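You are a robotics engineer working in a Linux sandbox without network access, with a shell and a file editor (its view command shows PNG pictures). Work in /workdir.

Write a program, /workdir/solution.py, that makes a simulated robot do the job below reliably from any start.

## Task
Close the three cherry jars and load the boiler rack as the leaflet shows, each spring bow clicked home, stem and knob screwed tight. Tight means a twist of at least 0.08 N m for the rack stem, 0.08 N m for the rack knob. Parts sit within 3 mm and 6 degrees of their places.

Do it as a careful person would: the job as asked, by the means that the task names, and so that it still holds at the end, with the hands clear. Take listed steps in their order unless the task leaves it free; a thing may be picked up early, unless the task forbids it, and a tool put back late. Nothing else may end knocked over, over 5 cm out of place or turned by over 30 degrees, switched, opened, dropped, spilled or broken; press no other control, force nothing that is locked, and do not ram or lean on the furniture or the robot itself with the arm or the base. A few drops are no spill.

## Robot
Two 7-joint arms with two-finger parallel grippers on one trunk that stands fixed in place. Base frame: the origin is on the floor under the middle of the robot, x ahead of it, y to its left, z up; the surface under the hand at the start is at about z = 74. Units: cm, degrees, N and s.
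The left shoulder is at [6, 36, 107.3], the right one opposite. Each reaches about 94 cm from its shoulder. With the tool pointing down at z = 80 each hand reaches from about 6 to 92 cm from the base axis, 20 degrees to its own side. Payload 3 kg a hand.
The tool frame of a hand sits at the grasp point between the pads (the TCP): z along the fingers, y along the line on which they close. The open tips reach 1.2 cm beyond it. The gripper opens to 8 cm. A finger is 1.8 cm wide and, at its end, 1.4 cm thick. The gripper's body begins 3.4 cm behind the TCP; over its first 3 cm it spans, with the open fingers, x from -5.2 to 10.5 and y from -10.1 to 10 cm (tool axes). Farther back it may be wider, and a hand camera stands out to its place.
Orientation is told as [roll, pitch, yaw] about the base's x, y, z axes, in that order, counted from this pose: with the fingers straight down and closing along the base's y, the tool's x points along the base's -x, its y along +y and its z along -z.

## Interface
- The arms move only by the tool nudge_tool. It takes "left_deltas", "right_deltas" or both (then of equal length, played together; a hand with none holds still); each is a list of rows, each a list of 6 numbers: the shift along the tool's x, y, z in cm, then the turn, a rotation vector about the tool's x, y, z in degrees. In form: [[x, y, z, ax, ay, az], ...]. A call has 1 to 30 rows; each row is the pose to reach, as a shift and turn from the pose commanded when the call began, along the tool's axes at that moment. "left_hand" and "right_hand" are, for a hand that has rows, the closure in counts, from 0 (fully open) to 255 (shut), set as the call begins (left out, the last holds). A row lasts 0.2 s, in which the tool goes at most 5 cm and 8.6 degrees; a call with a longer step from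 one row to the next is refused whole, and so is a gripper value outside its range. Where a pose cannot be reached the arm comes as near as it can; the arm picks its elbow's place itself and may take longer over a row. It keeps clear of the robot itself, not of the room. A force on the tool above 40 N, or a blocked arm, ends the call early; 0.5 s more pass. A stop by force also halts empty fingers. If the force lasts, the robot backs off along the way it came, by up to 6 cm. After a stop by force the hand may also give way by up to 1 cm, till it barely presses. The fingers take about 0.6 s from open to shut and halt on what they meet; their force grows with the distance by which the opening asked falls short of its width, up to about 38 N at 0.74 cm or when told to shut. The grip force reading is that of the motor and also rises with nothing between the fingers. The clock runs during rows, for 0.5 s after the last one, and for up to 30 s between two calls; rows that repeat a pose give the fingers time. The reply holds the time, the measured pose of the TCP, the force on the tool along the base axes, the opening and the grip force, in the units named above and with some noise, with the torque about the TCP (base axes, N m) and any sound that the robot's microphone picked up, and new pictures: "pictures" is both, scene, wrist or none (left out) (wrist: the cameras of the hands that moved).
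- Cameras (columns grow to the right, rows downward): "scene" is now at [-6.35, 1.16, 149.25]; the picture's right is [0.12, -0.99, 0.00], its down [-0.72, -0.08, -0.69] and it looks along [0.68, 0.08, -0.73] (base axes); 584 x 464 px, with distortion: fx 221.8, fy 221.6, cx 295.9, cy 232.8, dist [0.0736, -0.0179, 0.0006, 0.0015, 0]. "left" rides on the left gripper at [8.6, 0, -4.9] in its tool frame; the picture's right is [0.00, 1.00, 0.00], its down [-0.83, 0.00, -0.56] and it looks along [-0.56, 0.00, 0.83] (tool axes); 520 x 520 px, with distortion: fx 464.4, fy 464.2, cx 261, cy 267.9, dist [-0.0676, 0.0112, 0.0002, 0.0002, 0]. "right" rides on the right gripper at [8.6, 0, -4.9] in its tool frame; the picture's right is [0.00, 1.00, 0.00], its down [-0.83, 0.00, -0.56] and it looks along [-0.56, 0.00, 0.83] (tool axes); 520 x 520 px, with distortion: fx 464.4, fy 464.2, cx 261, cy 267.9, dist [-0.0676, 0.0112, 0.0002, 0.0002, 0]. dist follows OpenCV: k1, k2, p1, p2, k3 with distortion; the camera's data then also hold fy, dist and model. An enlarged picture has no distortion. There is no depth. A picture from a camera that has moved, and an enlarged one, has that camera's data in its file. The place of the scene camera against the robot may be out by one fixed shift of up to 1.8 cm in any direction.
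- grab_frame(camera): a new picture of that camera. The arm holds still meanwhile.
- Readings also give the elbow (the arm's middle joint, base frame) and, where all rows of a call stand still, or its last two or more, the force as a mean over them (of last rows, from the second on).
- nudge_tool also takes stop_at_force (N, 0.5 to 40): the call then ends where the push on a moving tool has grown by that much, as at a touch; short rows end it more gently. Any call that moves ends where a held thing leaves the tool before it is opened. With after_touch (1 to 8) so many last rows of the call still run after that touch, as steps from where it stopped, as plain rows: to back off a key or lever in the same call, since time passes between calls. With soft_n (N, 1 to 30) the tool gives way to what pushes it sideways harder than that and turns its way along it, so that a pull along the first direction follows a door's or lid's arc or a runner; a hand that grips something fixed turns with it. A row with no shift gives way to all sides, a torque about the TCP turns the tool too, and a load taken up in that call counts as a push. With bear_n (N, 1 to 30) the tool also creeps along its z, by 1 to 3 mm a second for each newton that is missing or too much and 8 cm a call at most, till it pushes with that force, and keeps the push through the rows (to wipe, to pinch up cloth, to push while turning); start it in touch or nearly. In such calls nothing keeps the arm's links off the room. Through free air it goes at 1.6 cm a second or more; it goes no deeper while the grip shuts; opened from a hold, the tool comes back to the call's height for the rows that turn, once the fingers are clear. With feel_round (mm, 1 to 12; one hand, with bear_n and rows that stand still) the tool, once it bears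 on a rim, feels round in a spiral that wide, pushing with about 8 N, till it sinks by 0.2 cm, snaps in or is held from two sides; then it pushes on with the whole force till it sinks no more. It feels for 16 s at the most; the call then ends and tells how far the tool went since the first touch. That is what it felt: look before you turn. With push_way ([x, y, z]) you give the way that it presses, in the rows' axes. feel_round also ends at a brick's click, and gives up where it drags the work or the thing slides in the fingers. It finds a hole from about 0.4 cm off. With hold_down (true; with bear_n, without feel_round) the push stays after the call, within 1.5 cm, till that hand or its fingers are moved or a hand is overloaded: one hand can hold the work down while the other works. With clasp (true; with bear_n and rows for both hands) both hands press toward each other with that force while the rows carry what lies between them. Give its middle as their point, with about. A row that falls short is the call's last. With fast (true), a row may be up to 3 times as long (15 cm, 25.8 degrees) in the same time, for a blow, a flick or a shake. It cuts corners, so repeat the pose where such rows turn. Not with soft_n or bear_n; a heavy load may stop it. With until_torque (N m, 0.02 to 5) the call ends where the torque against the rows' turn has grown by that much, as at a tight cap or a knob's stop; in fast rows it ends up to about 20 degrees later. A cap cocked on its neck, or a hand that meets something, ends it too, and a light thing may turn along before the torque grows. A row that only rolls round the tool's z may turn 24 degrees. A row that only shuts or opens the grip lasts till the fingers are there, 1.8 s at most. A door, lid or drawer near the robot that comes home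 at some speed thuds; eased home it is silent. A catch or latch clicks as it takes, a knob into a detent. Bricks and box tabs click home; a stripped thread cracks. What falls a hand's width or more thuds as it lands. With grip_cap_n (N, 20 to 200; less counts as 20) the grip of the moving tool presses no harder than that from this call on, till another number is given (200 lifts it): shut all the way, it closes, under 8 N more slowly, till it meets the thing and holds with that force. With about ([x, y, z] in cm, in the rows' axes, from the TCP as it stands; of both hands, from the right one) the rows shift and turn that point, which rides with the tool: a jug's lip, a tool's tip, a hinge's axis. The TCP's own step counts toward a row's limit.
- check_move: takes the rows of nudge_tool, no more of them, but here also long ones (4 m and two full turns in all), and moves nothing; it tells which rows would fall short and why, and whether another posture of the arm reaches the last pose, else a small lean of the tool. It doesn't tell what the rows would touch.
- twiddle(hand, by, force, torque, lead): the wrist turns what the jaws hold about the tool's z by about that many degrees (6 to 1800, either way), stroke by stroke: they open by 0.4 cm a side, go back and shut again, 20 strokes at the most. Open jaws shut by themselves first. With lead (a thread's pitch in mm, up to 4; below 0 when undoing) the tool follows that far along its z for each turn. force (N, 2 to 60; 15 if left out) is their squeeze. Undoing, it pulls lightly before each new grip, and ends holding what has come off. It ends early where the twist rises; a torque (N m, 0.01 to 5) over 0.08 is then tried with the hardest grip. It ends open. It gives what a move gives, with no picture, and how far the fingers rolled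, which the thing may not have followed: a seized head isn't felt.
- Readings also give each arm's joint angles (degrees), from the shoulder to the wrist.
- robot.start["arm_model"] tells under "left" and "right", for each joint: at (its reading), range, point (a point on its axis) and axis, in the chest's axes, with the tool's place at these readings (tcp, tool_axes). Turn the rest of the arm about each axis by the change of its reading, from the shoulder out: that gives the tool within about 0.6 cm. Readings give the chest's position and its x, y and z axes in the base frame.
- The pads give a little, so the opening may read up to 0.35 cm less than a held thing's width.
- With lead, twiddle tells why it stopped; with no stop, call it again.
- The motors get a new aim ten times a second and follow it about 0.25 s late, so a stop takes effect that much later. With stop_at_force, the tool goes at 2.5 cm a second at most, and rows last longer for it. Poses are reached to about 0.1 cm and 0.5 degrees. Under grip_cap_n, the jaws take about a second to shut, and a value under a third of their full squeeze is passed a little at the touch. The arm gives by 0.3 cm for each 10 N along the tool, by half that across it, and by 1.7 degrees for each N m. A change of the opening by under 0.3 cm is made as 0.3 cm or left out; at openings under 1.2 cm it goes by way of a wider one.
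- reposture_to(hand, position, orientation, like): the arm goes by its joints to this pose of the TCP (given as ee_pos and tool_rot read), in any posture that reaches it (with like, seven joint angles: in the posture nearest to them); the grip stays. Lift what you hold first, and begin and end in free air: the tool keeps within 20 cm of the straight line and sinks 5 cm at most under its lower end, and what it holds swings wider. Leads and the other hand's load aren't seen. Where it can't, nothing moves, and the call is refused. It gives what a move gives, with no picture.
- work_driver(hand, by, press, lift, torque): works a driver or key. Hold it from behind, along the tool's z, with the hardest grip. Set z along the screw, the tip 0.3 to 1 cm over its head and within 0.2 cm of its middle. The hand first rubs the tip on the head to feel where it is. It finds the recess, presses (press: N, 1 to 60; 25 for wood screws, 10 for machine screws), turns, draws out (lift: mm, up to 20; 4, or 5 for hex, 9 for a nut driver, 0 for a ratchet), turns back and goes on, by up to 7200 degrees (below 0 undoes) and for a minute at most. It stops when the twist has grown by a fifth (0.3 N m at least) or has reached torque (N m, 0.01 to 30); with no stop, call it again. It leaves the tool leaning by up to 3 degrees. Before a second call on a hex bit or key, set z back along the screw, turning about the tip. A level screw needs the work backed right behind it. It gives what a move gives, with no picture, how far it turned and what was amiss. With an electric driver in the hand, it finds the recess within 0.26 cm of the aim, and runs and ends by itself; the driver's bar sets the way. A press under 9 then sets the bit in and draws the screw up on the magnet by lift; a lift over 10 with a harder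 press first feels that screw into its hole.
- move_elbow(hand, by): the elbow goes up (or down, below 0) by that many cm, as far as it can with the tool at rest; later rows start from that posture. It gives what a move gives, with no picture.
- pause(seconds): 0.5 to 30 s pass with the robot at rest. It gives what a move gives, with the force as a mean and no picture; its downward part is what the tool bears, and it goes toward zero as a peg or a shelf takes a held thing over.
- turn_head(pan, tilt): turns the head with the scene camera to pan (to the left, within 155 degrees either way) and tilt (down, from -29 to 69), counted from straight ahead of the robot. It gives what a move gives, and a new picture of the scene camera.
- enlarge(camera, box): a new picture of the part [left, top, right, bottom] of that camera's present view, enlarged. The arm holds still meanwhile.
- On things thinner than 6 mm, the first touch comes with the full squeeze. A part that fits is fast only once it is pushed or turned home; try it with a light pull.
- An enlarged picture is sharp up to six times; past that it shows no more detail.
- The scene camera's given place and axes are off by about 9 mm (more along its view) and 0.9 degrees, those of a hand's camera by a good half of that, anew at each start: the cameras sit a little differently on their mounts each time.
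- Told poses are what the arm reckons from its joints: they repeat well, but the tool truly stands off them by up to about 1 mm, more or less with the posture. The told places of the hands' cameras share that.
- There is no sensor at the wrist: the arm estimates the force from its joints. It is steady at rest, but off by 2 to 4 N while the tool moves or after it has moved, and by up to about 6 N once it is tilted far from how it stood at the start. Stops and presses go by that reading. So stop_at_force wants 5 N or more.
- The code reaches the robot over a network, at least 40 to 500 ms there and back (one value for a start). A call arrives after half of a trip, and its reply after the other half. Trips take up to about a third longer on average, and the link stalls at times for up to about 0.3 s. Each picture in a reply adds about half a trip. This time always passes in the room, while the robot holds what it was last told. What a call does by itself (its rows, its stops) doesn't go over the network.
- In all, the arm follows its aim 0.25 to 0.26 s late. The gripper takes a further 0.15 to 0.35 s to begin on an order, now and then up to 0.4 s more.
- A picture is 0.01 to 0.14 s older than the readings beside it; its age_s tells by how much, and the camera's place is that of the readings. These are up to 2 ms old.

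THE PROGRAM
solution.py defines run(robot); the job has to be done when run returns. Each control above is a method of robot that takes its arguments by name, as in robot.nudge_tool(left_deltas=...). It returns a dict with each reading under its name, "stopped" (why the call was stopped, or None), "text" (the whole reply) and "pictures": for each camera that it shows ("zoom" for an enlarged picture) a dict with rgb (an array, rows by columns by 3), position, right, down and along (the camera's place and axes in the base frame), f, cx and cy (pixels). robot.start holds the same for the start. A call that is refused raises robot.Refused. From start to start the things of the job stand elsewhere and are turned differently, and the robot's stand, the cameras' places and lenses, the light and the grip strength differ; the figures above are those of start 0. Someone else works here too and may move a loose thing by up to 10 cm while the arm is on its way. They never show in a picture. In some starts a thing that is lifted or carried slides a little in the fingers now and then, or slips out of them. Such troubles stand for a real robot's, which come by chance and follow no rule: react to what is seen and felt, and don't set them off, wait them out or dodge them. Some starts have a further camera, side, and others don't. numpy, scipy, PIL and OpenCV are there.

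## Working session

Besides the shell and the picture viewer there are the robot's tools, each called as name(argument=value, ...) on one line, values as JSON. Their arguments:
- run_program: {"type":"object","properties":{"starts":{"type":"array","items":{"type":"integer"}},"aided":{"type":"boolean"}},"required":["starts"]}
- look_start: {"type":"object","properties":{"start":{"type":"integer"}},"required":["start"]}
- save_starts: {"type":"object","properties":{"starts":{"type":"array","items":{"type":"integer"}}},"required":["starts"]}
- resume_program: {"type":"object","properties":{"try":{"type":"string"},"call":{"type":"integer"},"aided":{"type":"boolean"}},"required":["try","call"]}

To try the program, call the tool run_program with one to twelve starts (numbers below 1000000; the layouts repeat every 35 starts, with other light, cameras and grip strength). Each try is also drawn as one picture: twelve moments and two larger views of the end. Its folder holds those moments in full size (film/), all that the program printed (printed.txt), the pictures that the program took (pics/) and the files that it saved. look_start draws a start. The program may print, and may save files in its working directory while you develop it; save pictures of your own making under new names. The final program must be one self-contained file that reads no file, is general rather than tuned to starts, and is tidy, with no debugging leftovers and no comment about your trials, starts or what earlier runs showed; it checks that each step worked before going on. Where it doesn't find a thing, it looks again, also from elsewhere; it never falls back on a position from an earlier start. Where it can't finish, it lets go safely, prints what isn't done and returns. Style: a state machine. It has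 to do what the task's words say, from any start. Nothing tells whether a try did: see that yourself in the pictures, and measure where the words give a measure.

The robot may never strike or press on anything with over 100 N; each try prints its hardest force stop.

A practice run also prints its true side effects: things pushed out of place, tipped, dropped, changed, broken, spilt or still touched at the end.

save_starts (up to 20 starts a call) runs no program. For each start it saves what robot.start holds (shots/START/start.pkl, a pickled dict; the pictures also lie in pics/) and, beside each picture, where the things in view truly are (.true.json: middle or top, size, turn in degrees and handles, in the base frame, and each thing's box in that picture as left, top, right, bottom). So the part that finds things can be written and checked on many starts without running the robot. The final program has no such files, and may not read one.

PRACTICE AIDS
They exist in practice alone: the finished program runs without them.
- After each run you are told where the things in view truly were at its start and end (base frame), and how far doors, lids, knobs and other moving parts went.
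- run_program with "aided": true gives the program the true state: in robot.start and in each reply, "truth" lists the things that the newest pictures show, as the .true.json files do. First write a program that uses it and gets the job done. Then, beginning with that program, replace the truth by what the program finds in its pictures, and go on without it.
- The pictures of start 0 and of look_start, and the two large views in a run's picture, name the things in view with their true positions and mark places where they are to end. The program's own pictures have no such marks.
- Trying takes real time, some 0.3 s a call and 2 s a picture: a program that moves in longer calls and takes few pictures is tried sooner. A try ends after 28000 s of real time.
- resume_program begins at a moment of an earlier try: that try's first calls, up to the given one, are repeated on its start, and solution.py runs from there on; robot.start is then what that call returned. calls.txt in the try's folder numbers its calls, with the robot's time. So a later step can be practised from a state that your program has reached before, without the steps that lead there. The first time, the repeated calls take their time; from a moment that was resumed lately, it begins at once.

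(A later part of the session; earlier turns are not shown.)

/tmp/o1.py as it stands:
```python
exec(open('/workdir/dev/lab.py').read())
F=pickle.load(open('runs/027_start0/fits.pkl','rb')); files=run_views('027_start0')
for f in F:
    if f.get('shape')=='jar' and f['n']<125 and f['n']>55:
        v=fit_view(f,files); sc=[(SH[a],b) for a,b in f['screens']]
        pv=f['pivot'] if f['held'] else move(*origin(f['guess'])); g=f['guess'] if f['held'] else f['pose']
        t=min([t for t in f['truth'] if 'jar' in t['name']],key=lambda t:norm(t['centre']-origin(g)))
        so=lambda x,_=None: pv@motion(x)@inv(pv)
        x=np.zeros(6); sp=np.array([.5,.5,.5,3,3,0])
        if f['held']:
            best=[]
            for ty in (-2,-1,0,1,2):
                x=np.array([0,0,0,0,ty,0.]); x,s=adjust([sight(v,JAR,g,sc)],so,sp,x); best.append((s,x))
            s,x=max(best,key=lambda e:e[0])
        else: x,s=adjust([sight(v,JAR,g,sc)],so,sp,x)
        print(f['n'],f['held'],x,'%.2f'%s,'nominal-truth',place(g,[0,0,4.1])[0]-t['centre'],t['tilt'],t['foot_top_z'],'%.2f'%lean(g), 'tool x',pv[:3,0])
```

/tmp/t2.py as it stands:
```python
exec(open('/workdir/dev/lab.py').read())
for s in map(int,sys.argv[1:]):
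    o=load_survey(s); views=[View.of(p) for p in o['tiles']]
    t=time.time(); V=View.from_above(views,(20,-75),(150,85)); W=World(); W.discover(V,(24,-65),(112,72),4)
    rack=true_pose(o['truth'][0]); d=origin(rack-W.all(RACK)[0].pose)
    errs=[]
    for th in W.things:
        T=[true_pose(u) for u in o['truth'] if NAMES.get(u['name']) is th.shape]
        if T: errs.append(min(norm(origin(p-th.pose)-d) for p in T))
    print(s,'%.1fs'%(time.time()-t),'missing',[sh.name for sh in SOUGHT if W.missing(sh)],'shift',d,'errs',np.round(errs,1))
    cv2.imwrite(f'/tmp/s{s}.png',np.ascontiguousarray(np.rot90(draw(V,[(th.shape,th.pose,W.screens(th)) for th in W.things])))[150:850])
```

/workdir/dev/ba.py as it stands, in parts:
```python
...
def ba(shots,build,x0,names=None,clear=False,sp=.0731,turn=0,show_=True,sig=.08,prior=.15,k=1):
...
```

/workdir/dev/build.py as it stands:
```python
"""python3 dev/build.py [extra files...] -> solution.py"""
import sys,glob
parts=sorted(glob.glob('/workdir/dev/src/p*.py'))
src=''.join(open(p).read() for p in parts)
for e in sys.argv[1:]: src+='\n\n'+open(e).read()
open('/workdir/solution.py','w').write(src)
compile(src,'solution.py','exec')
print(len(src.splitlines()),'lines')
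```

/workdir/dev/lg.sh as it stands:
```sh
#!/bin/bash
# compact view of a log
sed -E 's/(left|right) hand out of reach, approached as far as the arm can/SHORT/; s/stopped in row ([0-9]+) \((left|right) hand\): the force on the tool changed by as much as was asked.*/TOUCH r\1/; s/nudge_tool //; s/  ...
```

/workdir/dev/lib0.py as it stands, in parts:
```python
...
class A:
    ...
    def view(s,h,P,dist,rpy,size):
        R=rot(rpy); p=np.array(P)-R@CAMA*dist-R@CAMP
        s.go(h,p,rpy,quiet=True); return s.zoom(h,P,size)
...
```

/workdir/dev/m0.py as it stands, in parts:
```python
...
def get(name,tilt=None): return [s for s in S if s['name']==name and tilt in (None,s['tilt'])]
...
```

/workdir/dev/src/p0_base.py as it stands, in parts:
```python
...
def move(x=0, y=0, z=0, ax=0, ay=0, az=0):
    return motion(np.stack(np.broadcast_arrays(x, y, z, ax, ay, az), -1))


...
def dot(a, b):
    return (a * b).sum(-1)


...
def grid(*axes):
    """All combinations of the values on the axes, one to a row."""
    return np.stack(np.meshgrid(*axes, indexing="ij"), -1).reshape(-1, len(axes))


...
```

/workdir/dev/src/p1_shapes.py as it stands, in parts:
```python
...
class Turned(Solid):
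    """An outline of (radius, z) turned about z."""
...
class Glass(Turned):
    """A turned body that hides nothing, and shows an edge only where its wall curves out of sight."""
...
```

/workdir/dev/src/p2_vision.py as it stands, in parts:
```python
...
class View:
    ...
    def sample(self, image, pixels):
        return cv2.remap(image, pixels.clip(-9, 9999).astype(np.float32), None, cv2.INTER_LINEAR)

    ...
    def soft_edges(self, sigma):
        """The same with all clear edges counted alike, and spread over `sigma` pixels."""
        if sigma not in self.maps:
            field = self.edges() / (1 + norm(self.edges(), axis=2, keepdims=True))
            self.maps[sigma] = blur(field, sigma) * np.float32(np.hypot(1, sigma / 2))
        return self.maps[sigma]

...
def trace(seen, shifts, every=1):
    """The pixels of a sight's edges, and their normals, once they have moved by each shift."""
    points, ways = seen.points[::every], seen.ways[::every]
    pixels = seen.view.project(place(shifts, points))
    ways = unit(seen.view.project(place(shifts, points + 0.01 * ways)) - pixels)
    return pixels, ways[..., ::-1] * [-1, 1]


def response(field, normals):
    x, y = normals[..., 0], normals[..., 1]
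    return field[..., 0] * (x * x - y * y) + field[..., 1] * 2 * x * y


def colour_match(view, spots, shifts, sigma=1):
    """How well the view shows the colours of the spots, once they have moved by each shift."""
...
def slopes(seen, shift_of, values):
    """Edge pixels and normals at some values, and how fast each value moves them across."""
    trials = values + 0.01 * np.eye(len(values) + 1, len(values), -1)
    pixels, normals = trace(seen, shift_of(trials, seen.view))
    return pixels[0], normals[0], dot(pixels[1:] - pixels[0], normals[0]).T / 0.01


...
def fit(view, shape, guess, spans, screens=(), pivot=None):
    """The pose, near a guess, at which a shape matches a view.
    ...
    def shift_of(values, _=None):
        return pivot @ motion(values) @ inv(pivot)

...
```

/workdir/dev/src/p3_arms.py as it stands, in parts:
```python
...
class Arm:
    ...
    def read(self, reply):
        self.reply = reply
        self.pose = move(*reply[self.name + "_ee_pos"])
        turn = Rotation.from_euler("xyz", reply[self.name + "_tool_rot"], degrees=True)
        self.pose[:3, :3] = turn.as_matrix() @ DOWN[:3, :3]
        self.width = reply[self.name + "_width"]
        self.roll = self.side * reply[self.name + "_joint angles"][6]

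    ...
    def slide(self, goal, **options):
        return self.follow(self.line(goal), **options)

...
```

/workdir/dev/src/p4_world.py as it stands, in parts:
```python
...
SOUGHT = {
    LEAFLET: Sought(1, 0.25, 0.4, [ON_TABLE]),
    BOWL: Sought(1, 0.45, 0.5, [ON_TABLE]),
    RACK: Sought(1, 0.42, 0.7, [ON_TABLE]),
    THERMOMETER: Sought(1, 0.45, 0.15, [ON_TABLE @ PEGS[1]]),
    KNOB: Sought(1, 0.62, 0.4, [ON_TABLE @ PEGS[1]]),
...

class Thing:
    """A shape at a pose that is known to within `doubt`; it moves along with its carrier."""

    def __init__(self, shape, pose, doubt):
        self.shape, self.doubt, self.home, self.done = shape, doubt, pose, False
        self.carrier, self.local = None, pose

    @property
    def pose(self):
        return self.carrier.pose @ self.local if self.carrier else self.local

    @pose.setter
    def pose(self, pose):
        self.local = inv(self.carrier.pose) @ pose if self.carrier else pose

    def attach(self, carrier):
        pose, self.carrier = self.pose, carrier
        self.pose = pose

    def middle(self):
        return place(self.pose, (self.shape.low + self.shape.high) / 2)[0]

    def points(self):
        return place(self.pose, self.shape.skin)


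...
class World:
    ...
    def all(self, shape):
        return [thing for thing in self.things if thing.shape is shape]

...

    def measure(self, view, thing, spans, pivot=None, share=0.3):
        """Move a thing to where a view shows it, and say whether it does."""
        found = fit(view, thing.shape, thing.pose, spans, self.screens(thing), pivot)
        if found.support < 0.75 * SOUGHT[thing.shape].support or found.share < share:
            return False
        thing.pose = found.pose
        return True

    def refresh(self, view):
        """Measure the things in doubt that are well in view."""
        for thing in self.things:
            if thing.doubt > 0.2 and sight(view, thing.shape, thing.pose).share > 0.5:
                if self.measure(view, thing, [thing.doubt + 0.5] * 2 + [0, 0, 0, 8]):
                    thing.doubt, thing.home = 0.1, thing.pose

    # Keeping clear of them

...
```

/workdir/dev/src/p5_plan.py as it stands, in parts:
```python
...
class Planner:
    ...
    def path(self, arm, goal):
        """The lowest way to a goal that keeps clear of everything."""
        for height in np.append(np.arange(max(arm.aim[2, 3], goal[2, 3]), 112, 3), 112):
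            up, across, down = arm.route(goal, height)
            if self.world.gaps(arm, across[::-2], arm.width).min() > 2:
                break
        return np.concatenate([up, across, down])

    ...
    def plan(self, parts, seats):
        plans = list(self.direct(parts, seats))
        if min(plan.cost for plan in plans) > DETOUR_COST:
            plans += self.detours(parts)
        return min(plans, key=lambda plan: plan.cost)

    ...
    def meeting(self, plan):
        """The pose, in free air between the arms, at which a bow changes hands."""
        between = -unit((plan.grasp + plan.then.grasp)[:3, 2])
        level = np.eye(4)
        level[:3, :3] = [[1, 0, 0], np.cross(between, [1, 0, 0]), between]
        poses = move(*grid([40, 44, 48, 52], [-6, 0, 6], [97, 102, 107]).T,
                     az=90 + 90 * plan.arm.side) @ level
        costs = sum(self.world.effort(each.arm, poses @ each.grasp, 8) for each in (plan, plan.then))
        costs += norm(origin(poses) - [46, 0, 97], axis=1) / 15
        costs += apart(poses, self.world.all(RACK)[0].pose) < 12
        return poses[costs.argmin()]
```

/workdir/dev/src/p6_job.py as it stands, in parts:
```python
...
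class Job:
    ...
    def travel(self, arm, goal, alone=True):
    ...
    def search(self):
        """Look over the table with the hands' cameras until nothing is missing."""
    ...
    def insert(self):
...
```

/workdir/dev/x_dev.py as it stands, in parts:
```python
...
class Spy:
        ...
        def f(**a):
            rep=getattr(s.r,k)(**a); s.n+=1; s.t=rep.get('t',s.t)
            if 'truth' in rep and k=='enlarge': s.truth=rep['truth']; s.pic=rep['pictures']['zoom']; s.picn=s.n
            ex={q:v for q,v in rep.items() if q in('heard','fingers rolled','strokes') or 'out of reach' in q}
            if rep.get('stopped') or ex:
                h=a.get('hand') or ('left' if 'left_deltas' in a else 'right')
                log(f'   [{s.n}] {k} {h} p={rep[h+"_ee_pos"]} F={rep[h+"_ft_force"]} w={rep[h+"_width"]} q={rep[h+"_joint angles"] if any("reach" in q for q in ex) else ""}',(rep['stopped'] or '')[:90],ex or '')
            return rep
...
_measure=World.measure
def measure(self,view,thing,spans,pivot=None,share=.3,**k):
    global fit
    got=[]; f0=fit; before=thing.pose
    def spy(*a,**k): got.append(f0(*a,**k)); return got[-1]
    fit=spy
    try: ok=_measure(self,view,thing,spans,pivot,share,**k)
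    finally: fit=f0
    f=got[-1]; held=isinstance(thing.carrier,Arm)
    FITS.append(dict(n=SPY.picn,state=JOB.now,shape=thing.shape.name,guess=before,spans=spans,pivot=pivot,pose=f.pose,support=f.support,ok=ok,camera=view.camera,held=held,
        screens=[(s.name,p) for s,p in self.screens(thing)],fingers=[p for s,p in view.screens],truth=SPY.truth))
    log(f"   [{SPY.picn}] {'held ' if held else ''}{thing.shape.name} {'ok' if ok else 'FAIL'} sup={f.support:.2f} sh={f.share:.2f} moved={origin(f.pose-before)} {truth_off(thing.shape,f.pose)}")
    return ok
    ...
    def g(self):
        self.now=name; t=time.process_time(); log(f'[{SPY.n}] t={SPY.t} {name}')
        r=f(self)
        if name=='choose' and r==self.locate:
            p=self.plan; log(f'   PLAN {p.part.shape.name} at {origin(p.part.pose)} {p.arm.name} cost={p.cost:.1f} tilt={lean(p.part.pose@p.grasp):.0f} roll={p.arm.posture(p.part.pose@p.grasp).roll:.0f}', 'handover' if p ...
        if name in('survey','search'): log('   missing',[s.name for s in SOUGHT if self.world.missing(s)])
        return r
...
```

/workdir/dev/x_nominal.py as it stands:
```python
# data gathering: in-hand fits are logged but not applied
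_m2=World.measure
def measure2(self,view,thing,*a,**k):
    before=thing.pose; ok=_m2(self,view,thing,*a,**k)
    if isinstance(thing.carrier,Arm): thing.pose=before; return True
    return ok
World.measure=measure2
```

View /tmp/a.png

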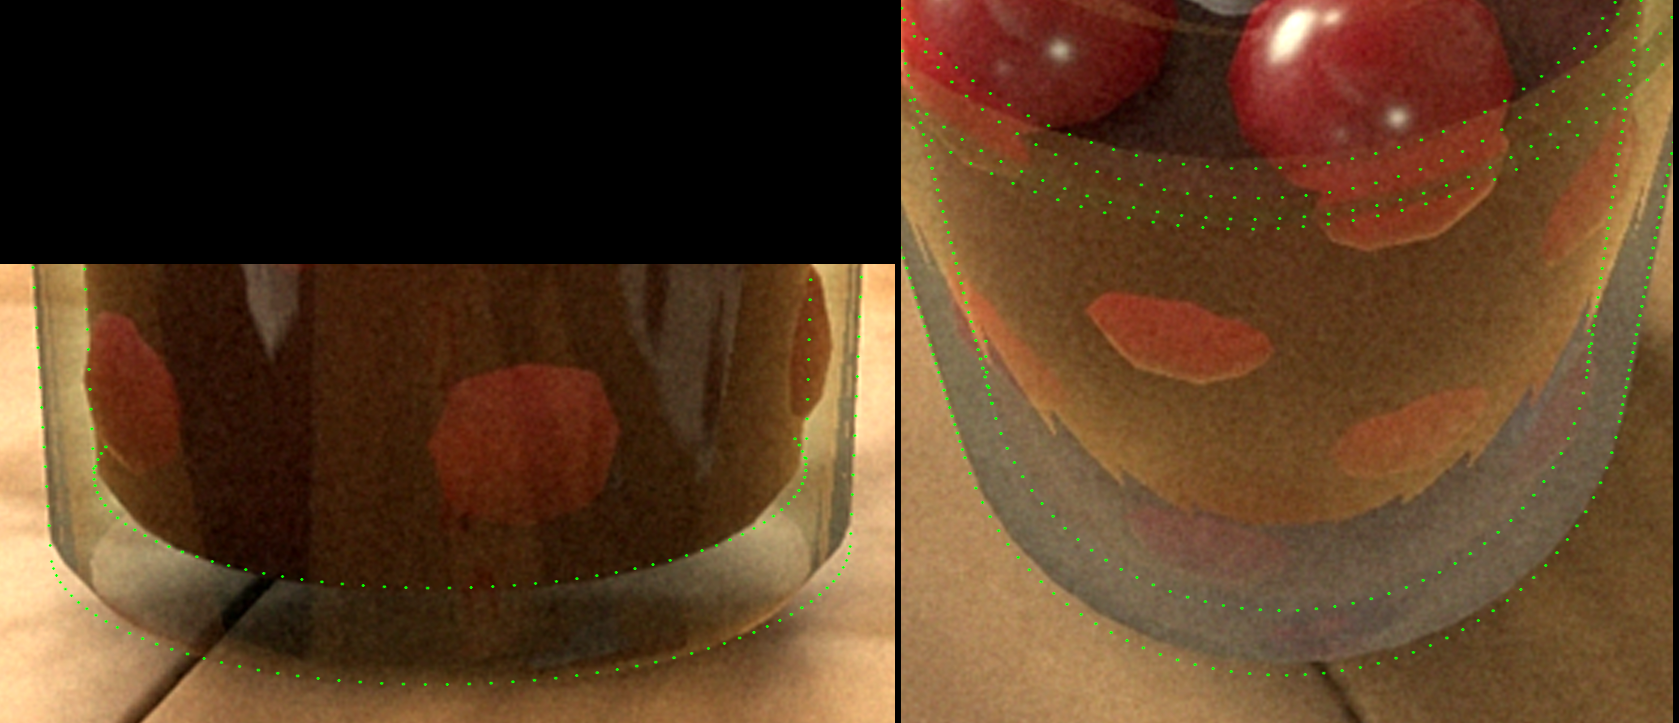

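```bash
cd /workdir; cat > /tmp/m2.py <<'E'
exec(open('/workdir/dev/ba.py').read())
jar=lambda x:[Turned([(0,0),(x[16],0),(x[0],x[17]),(x[1],x[2]),(x[3],x[4]),(x[3],x[5]),(x[6],x[5]),(x[6],x[7]),(x[8],8.2),(x[9],8.2),(x[9],x[14]),(x[13],6.5),(0,6.5)]),Turned([(0,x[10]),(x[11],x[10]),(x[12],x[15]),(0,x[15])])]
b=ba(get('jar'),jar,[2.5,2.68,6.5,2.9,6.73,7.4,2.13,8.08,2.0,1.83,.47,2.2,2.32,2.38,7.4,6.1,2.3,.2],'r0 r1 z1 rf zf0 zf1 rn zn rtop rin zl0 rl0 rl1 rsh zsh zl1 rb zb',clear=True)
E
python3 /tmp/m2.py; cat > dev/ed.py <<'E'
class Ed:
    def __init__(s,n):
        import glob; s.p=glob.glob(f'/workdir/dev/src/{n}*.py')[0] if '/' not in n else n; s.s=open(s.p).read()
    def rep(s,a,b):
        assert s.s.count(a)==1,(s.s.count(a),a); s.s=s.s.replace(a,b); return s.save()
    def span(s,a,b,new):
        """replace from the start of a up to (not including) b"""
        i=s.s.index(a); j=s.s.index(b,i+1) if b else len(s.s); s.s=s.s[:i]+new+s.s[j:]; return s.save()
    def save(s): open(s.p,'w').write(s.s); return s
E
python3 - <<'E'
import sys; sys.path.insert(0,'/workdir/dev')
from ed import Ed
Ed('p1').rep('''Glass([(0, 0), (2.5, 0), (2.7, 6.5), (2.9, 6.73), (2.9, 7.4), (2.14, 7.4), (2.14, 8.08),
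           (2.02, 8.2),''','''Glass([(0, 0), (2.3, 0), (2.5, 0.2), (2.7, 6.5), (2.9, 6.73), (2.9, 7.4), (2.14, 7.4),
           (2.14, 8.08), (2.02, 8.2),''')
Ed('p2').span('def search(','def nearest_edges','''def search(seen, shift_of, spans):
    """The values, within their spans, that best lay a sight on its picture, and their score."""
    slope = slopes(seen, shift_of, 0 * spans)[2] * spans
    _, rates, axes = np.linalg.svd(slope / len(slope) ** 0.5, full_matrices=False)
    extents = np.abs(axes).sum(1) * rates  # in pixels, along axes that move the edges independently
    axes = axes / (rates[:, None] + 1e-6)
    sigma = next(s for s in (1.5, 3, 6, 12, 24, 48, 96)
                 if s == 96 or np.prod(2 * np.round(extents / s) + 1) < 12000)
    cells = grid(*[np.arange(-n, n + 1) for n in np.round(extents / sigma)]) @ axes * sigma
    cells = cells[(np.abs(cells) <= 1 + sigma / 2 * (extents > sigma / 2) @ np.abs(axes)).all(1)]
    while True:
        cells = np.unique(np.vstack([cells, 0 * spans]).clip(-1, 1).round(4), axis=0)
        shifts = shift_of(cells * spans, seen.view)
        pixels, normals = trace(seen, shifts, 1 + len(seen.points) * len(cells) // 500000)
        scores = response(seen.view.sample(seen.view.soft_edges(sigma), pixels), normals).mean(1)
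        if spans[:3].max() >= 1:
            scores += 0.3 * colour_match(seen.view, seen.spots, shifts, sigma / 1.5)
        scores -= 0.02 * dot(cells, cells)
        if sigma == 0.75:
            return cells[scores.argmax()] * spans, scores.max()
        sigma /= 2
        near = grid(*[[-1, 0, 1] if extent > sigma else [0] for extent in extents]) @ axes * sigma
        best = cells[np.argsort(-scores)[:max(6, 1000 // len(near))]]
        cells = (best[:, None] + near).reshape(-1, len(spans))


''')
Ed('p5').rep("np.arange(max(arm.aim[2, 3], goal[2, 3]), 112, 3)","np.arange(min(arm.aim[2, 3], goal[2, 3]), 112, 3)")
Ed('p6').rep('''        for back in (9, 4):
            self.travel(taking.arm, bow.pose @ taking.grasp @ move(z=-back), alone=False)
''','''        self.travel(taking.arm, bow.pose @ taking.grasp @ move(z=-16), alone=False)
        for back in (9, 4):
            taking.arm.slide(bow.pose @ taking.grasp @ move(z=-back))
''')
E
python3 /tmp/t2.py 0 12; python3 /tmp/o1.py | grep True;  python3 dev/build.py dev/x_dev.py dev/x_nominal.py
```

```text
r0=2.510±0.01 r1=2.717±0.00 z1=6.504±0.01 rf=2.902±0.00 zf0=6.742±0.01 zf1=7.392±0.00 rn=2.139±0.00 zn=8.080±0.01 rtop=2.019±0.00 rin=1.834±0.00 zl0=0.536±0.01 rl0=2.217±0.01 rl1=2.318±0.00 rsh=2.387±0.01 zsh=7.375±0.01 zl1=6.081±0.01 rb=2.323±0.01 zb=0.212±0.02
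  shifts [ 0.04 -0.04 -0.04] [0.01 0.07 0.01] [-0.03  0.04  0.  ] [-0.08  0.05  0.  ]
0 20.9s missing [] shift [ 2.32 -1.49  0.  ] errs [0.  1.3 0.7 0.7 0.5 0.6 0.7 0.6 0.8 0.4 0.9 0.7 0.7 1.4 1.3 0.7]
12 20.4s missing ['bowl', 'jar', 'bow'] shift [-0.79 -1.67  0.  ] errs [0.  0.4 0.2 0.2 0.4 0.4 0.3 0.2 0.1 0.3 0.3 0.1 0.2 0.2]
71 True [-0.01 -0.04 -0.04  0.25 -0.26  0.  ] 0.50 nominal-truth [ 0.07 -0.04  0.03] 0 [80.6, 88.8] 0.17 tool x [-0.79  0.62 -0.  ]
74 True [-0.01 -0.04 -0.03  0.22 -0.33  0.  ] 0.52 nominal-truth [ 0.1  -0.01  0.03] 1 [77.6, 85.9] 0.36 tool x [-0.79  0.62  0.  ]
93 True [ 0.01 -0.01 -0.06 -0.4  -0.27 -0.  ] 0.53 nominal-truth [ 0.03 -0.09  0.01] 0 [80.6, 88.9] 0.16 tool x [0.14 0.97 0.21]
96 True [-0.   -0.   -0.04 -0.34 -0.17 -0.  ] 0.52 nominal-truth [ 0.01 -0.04 -0.02] 0 [77.6, 85.8] 0.13 tool x [0.14 0.97 0.21]
113 True [ 0.02 -0.01 -0.03 -0.01 -0.27 -0.  ] 0.48 nominal-truth [ 0.01 -0.01 -0.01] 0 [80.6, 88.8] 0.24 tool x [-0.7  -0.68  0.21]
116 True [ 0.01 -0.   -0.03  0.04 -0.22  0.  ] 0.48 nominal-truth [ 0.02 -0.01  0.04] 0 [77.6, 85.9] 0.23 tool x [-0.7  -0.68  0.21]
1672 lines
```

```bash
cd /workdir; python3 - <<'E'
import sys; sys.path.insert(0,'/workdir/dev')
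from ed import Ed
Ed('p1').rep("(2.3, 0), (2.5, 0.2), (2.7, 6.5)","(2.32, 0), (2.51, 0.2), (2.71, 6.5)").rep("[(0, 0.47), (2.22, 0.47),","[(0, 0.53), (2.22, 0.53),")
E
python3 dev/build.py dev/x_dev.py dev/x_nominal.py
```

```text
1672 lines
```

run_program(starts=[0], aided=true)

```text
start 0: the program ran to its end; ended at 660 s after 318 calls; force stops 0; side effects: jar bow is still touched; picture: runs/028_start0/film.png
truly, at the start (base frame, cm): boiler rack middle [57.9, 3.7, 76.3], turned 179.0 degrees; cherry jar middle [42.1, 38.7, 78.1], turned -177.0 degrees; rubber ring middle [47.9, -14.9, 76.5], turned 175.0 degrees; glass lid middle [56.8, -15.7, 77.0], turned -95.0 degrees; cherry jar middle [41.5, 15.7, 78.1], turned -62.0 degrees; rubber ring middle [47.2, -23.4, 76.5], turned 175.0 degrees; glass lid middle [56.1, -24.1, 77.0], turned -95.0 degrees; cherry jar middle [53.3, 35.5, 78.1], turned -82.0 degrees; rubber ring middle [46.5, -31.9, 76.5], turned 175.0 degrees; glass lid middle [55.4, -32.6, 77.0], turned -95.0 degrees; boiler thermometer middle [72.4, 37.5, 84.2], turned -119.0 degrees; spring bow middle [71.2, -37.6, 74.6], turned 117.0 degrees; spring bow middle [74.9, -2.1, 74.6], turned -107.0 degrees; spring bow middle [77.6, -26.1, 74.6], turned 42.0 degrees; rack stem middle [65.6, 25.3, 83.1], turned -119.0 degrees; rack knob middle [69.0, 31.4, 78.1], turned -119.0 degrees
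truly, at the end (base frame, cm): boiler rack middle [57.9, 3.7, 76.3], turned 179.0 degrees; cherry jar middle [53.3, 6.6, 79.3], turned 145.0 degrees; rubber ring middle [63.3, 6.5, 82.7], turned 30.0 degrees; glass lid middle [53.2, 6.6, 83.4], turned 119.0 degrees; cherry jar middle [58.0, -1.8, 79.3], turned 20.0 degrees; rubber ring middle [58.1, -2.3, 82.7], turned -90.0 degrees; cherry jar middle [62.9, 6.3, 79.3], turned -30.0 degrees; rubber ring middle [52.8, 6.8, 82.7], turned 149.0 degrees; glass lid middle [58.0, -1.9, 83.4], turned -1.0 degrees; boiler thermometer middle [72.4, 37.5, 84.2], turned -119.0 degrees; spring bow middle [29.0, -72.7, 113.5], turned 32.0 degrees; spring bow middle [74.9, -2.1, 74.6], turned -107.0 degrees; spring bow middle [77.6, -26.1, 74.6], turned 42.0 degrees; rack stem middle [65.6, 25.3, 83.1], turned -119.0 degrees; rack knob middle [69.0, 31.4, 78.1], turned -119.0 degrees
check: the lid doesn't sit right
hand_over: the left arm fell short
recover: the left arm fell short
recover: the left arm fell short
recover: the left arm fell short
recover: the left arm fell short
recover: the left arm fell short
recover: the left arm fell short
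recover: the left arm fell short
recover: the left arm fell short
Not in place: 3 x bow, 1 x stem, 1 x knob, 1 x thermometer.
```

```bash
cd /workdir; dev/lg.sh runs/028_start0/log.txt | grep -B12 -A14 "doesn't sit" ; dev/lg.sh runs/028_start0/log.txt | grep -A4 "t=.* hand_over" | head; sed -n 286,300p runs/028_start0/calls.txt | tr '\n' ';'; grep -n "48" runs/014_start0/solution.py | head
```

```text
 [247] held lid ok sup=.72 sh=.69 mv[.05 .01 -.04] err=[.01 -0. -.03] tilt=.4/0
 [247] rack ok sup=.71 sh=.67 mv[.03 .03 0.] err=[.06 .05 .05] dyaw=-.1 tilt=.0/0
 [247] jar ok sup=.55 sh=.67 mv[-.06 .01 -0.] err=[0. -.05 -0.] tilt=.0/0
 [250] held lid ok sup=.75 sh=.69 mv[.05 0. -.02] err=[.05 -.08 .02] tilt=.1/0
 [250] rack ok sup=.71 sh=.61 mv[.02 -.04 0.] err=[.08 .01 .05] dyaw=-.1 tilt=.0/0
 [250] jar ok sup=.52 sh=.67 mv[-0. .01 -0.] err=[.02 -.08 -0.] tilt=.0/0
[251] t=532.3 insert
 [252] right p=[57.94, -1.72, 84.37] F=[-.2, 1.2, .6] w=5.7 TOUCH r10
[252] t=534.9 release
[254] t=538.1 check
 [256] rack ok sup=.70 sh=.69 mv[.01 .03 0.] err=[.09 .03 .05] dyaw=-.1 tilt=.0/0
 [256] lid ok sup=.79 sh=.79 mv[-.02 .17 -.23] err=[-.1 .22 -.18] tilt=1.5/0
!! check: the lid doesn't sit right
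[256] t=539.3 recover
[258] t=544.1 choose
 PLAN lid at [57.92 -1.68 82.62] right cost=.5 tilt=2 roll=-6 
[258] t=544.1 locate
 [260] lid ok sup=.65 sh=.80 mv[.08 .03 -.02] err=[-.02 .24 -.2] tilt=1.5/0
 [262] lid ok sup=.59 sh=.76 mv[.01 -.02 .12] err=[-.01 .22 -.08] tilt=1.5/0
[262] t=549.5 grasp
[267] t=558.5 carry
 [269] held lid ok sup=.60 sh=.72 mv[.04 -.2 .09] err=[-.05 -.06 .03] tilt=.8/1
 [269] rack ok sup=.70 sh=.63 mv[-.04 -0. 0.] err=[.05 .03 .05] dyaw=-.1 tilt=.0/0
 [269] jar ok sup=.52 sh=.70 mv[.05 .04 0.] err=[.04 -.02 -0.] tilt=.0/0
 [272] held lid ok sup=.58 sh=.72 mv[.04 -.2 .08] err=[.01 .01 -.03] tilt=1.0/1
 [272] rack ok sup=.69 sh=.62 mv[.01 0. 0.] err=[.06 .04 .05] dyaw=-.1 tilt=.0/0
 [272] jar ok sup=.49 sh=.74 mv[-.02 .03 -0.] err=[.03 .02 -0.] tilt=.0/0
[287] t=589.6 hand_over
 [294] left p=[51.99, -3.07, 109.48] F=[.5, .7, .7] w=7.96 q=[1.7, 57.4, 75.6, 58.8, -59.7, 133.8, -155.9] {'SHORT': 'row 12 (row 12: the arm would meet the other arm; short by 1.0 cm and 3.0 degrees)'}
!! hand_over: the left arm fell short
[294] t=614.9 recover
 [296] left p=[52.07, -3.44, 109.94] F=[-.4, 1.1, .4] w=7.96 q=[12.5, 57.5, 74.8, 56.3, -6.2, 134.6, -156.9] {'SHORT': 'row 2 (row 2: the arm would meet the other arm; short by 1.2 cm and .0 degrees)'}
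286 587.4 s nudge_tool;287 589.6 s nudge_tool;288 593.8 s nudge_tool;289 597.8 s nudge_tool;290 599.9 s nudge_tool;291 601.5 s nudge_tool;292 606.0 s nudge_tool;293 610.6 s nudge_tool;294 614.9 s nudge_tool;295 616.1 s nudge_tool;296 617.1 s nudge_tool;297 618.2 s nudge_tool;298 619.0 s nudge_tool;299 620.2 s nudge_tool;300 621.0 s nudge_tool;82:    u=np.array([0,s,cs]); n=np.array([0,-cs,s]); B=np.c_[np.cross(n,u),n,u]; o=np.array([48,0,100.])
85:    a.go('left',[48,20,105],[0,0,-90]); a.go('left',o+u*8,Rl,w=8); a.zoom('left',o,12); tr(a,'bow','left'); a.zoom('scene',o,30)
```

```bash
cd /workdir; python3 - <<'E'
import sys; sys.path.insert(0,'/workdir/dev')
from ed import Ed
Ed('p5').rep("az=90 + 90 * plan.arm.side","az=90 - 90 * plan.arm.side")
Ed('p4').span('    def measure(','    def refresh','''    def measure(self, view, thing, spans, pivot=None, share=0.3):
        """Move a thing to where a view shows it, and say whether it does.

        A thing that is known well stays about where it is, unless it clearly fits better elsewhere.
        """
        screens = self.screens(thing)
        found = fit(view, thing.shape, thing.pose, spans, screens, pivot)
        if thing.doubt < 0.2:
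            near = fit(view, thing.shape, thing.pose, np.minimum(spans, NEAR), screens, pivot)
            found = near if near.support > 0.85 * found.support else found
        if found.support < 0.75 * SOUGHT[thing.shape].support or found.share < share:
            return False
        thing.pose = found.pose
        return True

''').rep('''

class Thing:''','''NEAR = [0.15, 0.15, 0.1, 1.5, 1.5, 1.5]


class Thing:''')
Ed('/workdir/dev/x_dev.py').rep("f=got[-1]; held","f=next((g for g in got if norm(g.pose-thing.pose)<1e-6),got[0]); held").rep("sup={f.support:.2f} sh","sup={f.support:.2f}{'/'.join(['']+['%.2f'%g.support for g in got if g is not f])}{'W' if len(got)>1 and f is got[0] else ''} sh")
E
python3 dev/build.py dev/x_dev.py dev/x_nominal.py
```

```text
1680 lines
```

run_program(starts=[0], aided=true)

```text
start 0: the program ran to its end; ended at 1245 s after 452 calls; force stops 0; side effects: none; picture: runs/029_start0/film.png
truly, at the start (base frame, cm): boiler rack middle [57.9, 3.7, 76.3], turned 179.0 degrees; cherry jar middle [42.1, 38.7, 78.1], turned -177.0 degrees; rubber ring middle [47.9, -14.9, 76.5], turned 175.0 degrees; glass lid middle [56.8, -15.7, 77.0], turned -95.0 degrees; cherry jar middle [41.5, 15.7, 78.1], turned -62.0 degrees; rubber ring middle [47.2, -23.4, 76.5], turned 175.0 degrees; glass lid middle [56.1, -24.1, 77.0], turned -95.0 degrees; cherry jar middle [53.3, 35.5, 78.1], turned -82.0 degrees; rubber ring middle [46.5, -31.9, 76.5], turned 175.0 degrees; glass lid middle [55.4, -32.6, 77.0], turned -95.0 degrees; boiler thermometer middle [72.4, 37.5, 84.2], turned -119.0 degrees; spring bow middle [71.2, -37.6, 74.6], turned 117.0 degrees; spring bow middle [74.9, -2.1, 74.6], turned -107.0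 degrees; spring bow middle [77.6, -26.1, 74.6], turned 42.0 degrees; rack stem middle [65.6, 25.3, 83.1], turned -119.0 degrees; rack knob middle [69.0, 31.4, 78.1], turned -119.0 degrees
truly, at the end (base frame, cm): boiler rack middle [57.9, 3.8, 76.3], turned 179.0 degrees; cherry jar middle [53.1, 6.6, 79.3], turned 144.0 degrees; rubber ring middle [63.3, 6.7, 82.7], turned 29.0 degrees; glass lid middle [53.0, 6.5, 83.4], turned 119.0 degrees; cherry jar middle [57.9, -1.8, 79.3], turned -101.0 degrees; rubber ring middle [57.8, -2.3, 82.7], turned -90.0 degrees; glass lid middle [62.9, 6.4, 83.4], turned -39.0 degrees; cherry jar middle [62.9, 6.4, 79.3], turned -23.0 degrees; rubber ring middle [52.7, 6.8, 82.7], turned 149.0 degrees; glass lid middle [57.9, -1.8, 83.4], turned 171.0 degrees; boiler thermometer middle [51.5, 0.2, 83.4], turned 172.0 degrees; spring bow middle [53.1, 6.6, 83.3], turned -121.0 degrees; spring bow middle [57.9, -1.8, 83.3], turned 179.0 degrees; spring bow middle [62.9, 6.4, 83.3], turned 119.0 degrees; rack stem middle [57.9, 3.8, 82.9], turned -178.0 degrees; rack knob middle [57.9, 3.8, 90.9], turned 103.0 degrees
The jars are closed and the rack is loaded.
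```

```bash
cd /workdir; cp -r dev/src dev/src_v1; dev/lg.sh runs/029_start0/log.txt | sed -n '/PLAN bow/,$p' | grep -vE "rack ok|choose|locate|grasp|release|insert|carry|check" | cut -c1-170 | sed -n '1,16p;46,100p'
```

```text
 PLAN bow at [72. -37.16 74.6] right cost=.4 tilt=0 roll=-16 handover
 [254] bow ok sup=.79/.79 sh=1.00 mv[.04 .01 0.] err=[.01 .02 0.] dyaw=.0 tilt=9.0/90
 [256] bow ok sup=.78/.78 sh=1.00 mv[.02 0. -.01] err=[.03 .02 -.01] dyaw=.0 tilt=9.0/90
[261] t=57.4 hand_over
 [267] held bow ok sup=.69/.71 sh=.99 mv[-.03 -.04 .05] err=[-.02 -0. .01] dyaw=.5 tilt=44.6/45
 [269] held bow ok sup=.69/.70 sh=.98 mv[-.03 -.06 .02] err=[-.01 -.02 -.02] dyaw=.6 tilt=44.9/45
 [275] elbow right off [-7.92 16.3 6.49] roll 34 -> [-1.69 4.72 1.41] 7 moved [.04 -.01 -.02 -.1 0. -0.]
 [278] move_elbow left p=[43.88, .13, 97.42] F=[.4, .2, 1.3] w=6.73 q=[122.7, -12.7, -82.0, 142.6, 67.5, 23.1, -112.2] {'SHORT': 'row 1'}
 [278] elbow left off [-1.65 -15.49 7.6] roll -45 -> [-3.31 -5.82 2.26] -8 moved [.04 -.03 .08 .17 .2 .07]
 [280] held bow ok sup=.72/.72 sh=.88 mv[-.08 .02 -.03] err=[0. -.1 -.04] dyaw=.2 tilt=.4/0
 [280] jar ok sup=.54/.54 sh=.72 mv[.03 -.02 -0.] err=[-.05 -.04 0.] tilt=.0/0
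 [283] held bow ok sup=.72/.73 sh=.88 mv[-.07 .02 -.02] err=[-.04 -.02 .05] dyaw=-.1 tilt=.6/0
 [283] jar ok sup=.50/.49 sh=.75 mv[.01 -.01 -0.] err=[-.04 -.04 0.] tilt=.0/0
 [285] left p=[53.25, 6.43, 84.6] F=[-.6, 1.2, 2.7] w=6.73 TOUCH r25
 [289] bow ok sup=.66/.68 sh=.98 mv[-.07 -.03 .03] err=[-.01 -.06 -.07] dyaw=-.1 tilt=.5/0
 PLAN bow at [78.19 -26.86 74.6] right cost=1.1 tilt=0 roll=-102 handover
 [363] elbow left off [-11. -16.27 8.23] roll -50 -> [-.48 -2.27 1.64] -5 moved [.02 -.03 .04 .31 0. .21]
 [365] held bow ok sup=.66/.67 sh=.85 mv[-.02 .06 .12] err=[-.04 -.12 -.05] dyaw=.3 tilt=.6/0
 [365] jar ok sup=.48/.48 sh=.70 mv[.03 .03 0.] err=[.01 -.04 -0.] tilt=.0/0
 [368] held bow ok sup=.65/.66 sh=.85 mv[-.02 .06 .12] err=[-.04 -.03 .01] dyaw=.1 tilt=.7/0
 [368] jar ok sup=.46/.46 sh=.75 mv[-0. .01 0.] err=[.03 0. -0.] tilt=.0/0
 [371] left p=[58.01, -1.86, 84.3] F=[-7.2, 3.6, 35.1] w=6.73 {'heard': 'snap'}
 [375] bow ok sup=.67/.68 sh=.97 mv[.02 -.06 .04] err=[-.06 -.06 -.06] dyaw=-.1 tilt=.3/0
 PLAN stem at [65.61 25.26 76.] left cost=.2 tilt=0 roll=27 
 [376] elbow left off [9.71 13.47 6.75] roll 30 -> [2.32 3.39 .55] 8 moved [.05 .08 0. -.12 .01 -.06]
 [378] stem ok sup=.74/.74 sh=1.00 mv[-.03 -0. -.01] err=[-.01 -.05 -.01] tilt=.0/0
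 [380] stem ok sup=.78/.78 sh=1.00 mv[0. -.01 -.02] err=[0. -.07 -.03] tilt=.1/0
 [387] held stem ok sup=.73/.73 sh=.67 mv[.03 -.02 -0.] err=[-.06 -.05 -.06] tilt=.5/1
 [390] held stem ok sup=.62/.63 sh=.67 mv[.03 -.02 .01] err=[-.02 -.04 .01] tilt=.4/1
 [392] left p=[57.91, 3.74, 88.0] F=[1.2, 1.0, .4] w=1.44 TOUCH r10
[392] t=847.5 tighten
 [393] twiddle left p=[57.92, 3.79, 87.78] F=[1.2, .4, .4] w=2.48 {'fingers rolled': 72.0, 'strokes': 6}
 [394] twiddle left p=[57.91, 3.79, 87.5] F=[2.3, -.6, -.7] w=2.44 the twist at the wrist rose to the torque asked for {'fingers rolled': 701.0, 'strokes': 8}
 [398] stem ok sup=.67/.66 sh=1.00 mv[-0. .01 .01] err=[-.03 -.02 .01] tilt=.1/0
 PLAN knob at [69. 31.41 76.] left cost=2.9 tilt=15 roll=122 
 [401] knob ok sup=.77/.77 sh=1.00 mv[.01 -.01 -0.] err=[0. .01 -0.] tilt=.0/0
 [403] knob ok sup=.71/.71 sh=1.00 mv[-0. -.01 -.01] err=[0. -0. -.01] tilt=.0/0
 [411] held knob ok sup=.65/.65 sh=.74 mv[-.03 .02 .01] err=[-.03 -.07 -.03] tilt=.3/0
 [411] stem ok sup=.69/.69 sh=1.00 mv[.01 -.04 0.] err=[-.03 -.08 0.] tilt=.0/0
 [414] held knob ok sup=.63/.64 sh=.74 mv[-.04 .02 0.] err=[-.01 -.01 .04] tilt=.4/0
 [414] stem ok sup=.69/.69 sh=1.00 mv[0. 0. 0.] err=[-.03 -.08 0.] tilt=.0/0
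 [416] left p=[57.89, 3.83, 92.8] F=[2.6, .4, .5] w=3.85 TOUCH r8
[418] t=1006.8 regrip
[423] t=1017.0 tighten
 [424] twiddle left p=[57.89, 3.77, 92.29] F=[-.4, -.2, -.5] w=5.85 {'fingers rolled': 72.0, 'strokes': 6}
 [425] twiddle left p=[57.89, 3.72, 92.12] F=[.8, 2.4, .9] w=5.85 {'fingers rolled': 72.0, 'strokes': 6}
 [426] twiddle left p=[57.9, 3.8, 91.79] F=[1.8, -.2, -1.1] w=5.85 the twist at the wrist rose to the torque asked for {'fingers rolled': 693.0, 'strokes': 7}
 [430] knob ok sup=.65/.65 sh=1.00 mv[.01 .02 .01] err=[-.04 -.05 .01] tilt=.1/0
 PLAN thermometer at [72.32 37.53 76.] left cost=.5 tilt=0 roll=104 
 [433] thermometer ok sup=.85/.82 sh=.88 mv[-.01 -.02 .01] err=[-.08 .02 .01] tilt=.1/0
 [435] thermometer ok sup=.88/.87 sh=.87 mv[-.02 -.02 .01] err=[-.1 -.01 .02] tilt=.1/0
 [442] held thermometer ok sup=.80/.82 sh=.77 mv[-.04 -.01 .04] err=[-.11 -.02 .01] tilt=.4/0
 [445] held thermometer ok sup=.80/.81 sh=.75 mv[.11 -.04 -0.] err=[-.01 -.06 .05] tilt=.7/0
 [447] left p=[51.58, .23, 9.21] F=[.3, -.7, -.1] w=1.41 TOUCH r25
 [451] thermometer ok sup=.85/.85 sh=.83 mv[-.03 -.01 .02] err=[-.03 0. .02] tilt=.2/0
[451] t=1238.2 let_go
!! The jars are closed and the rack is loaded.
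cpu 166.106104554
```

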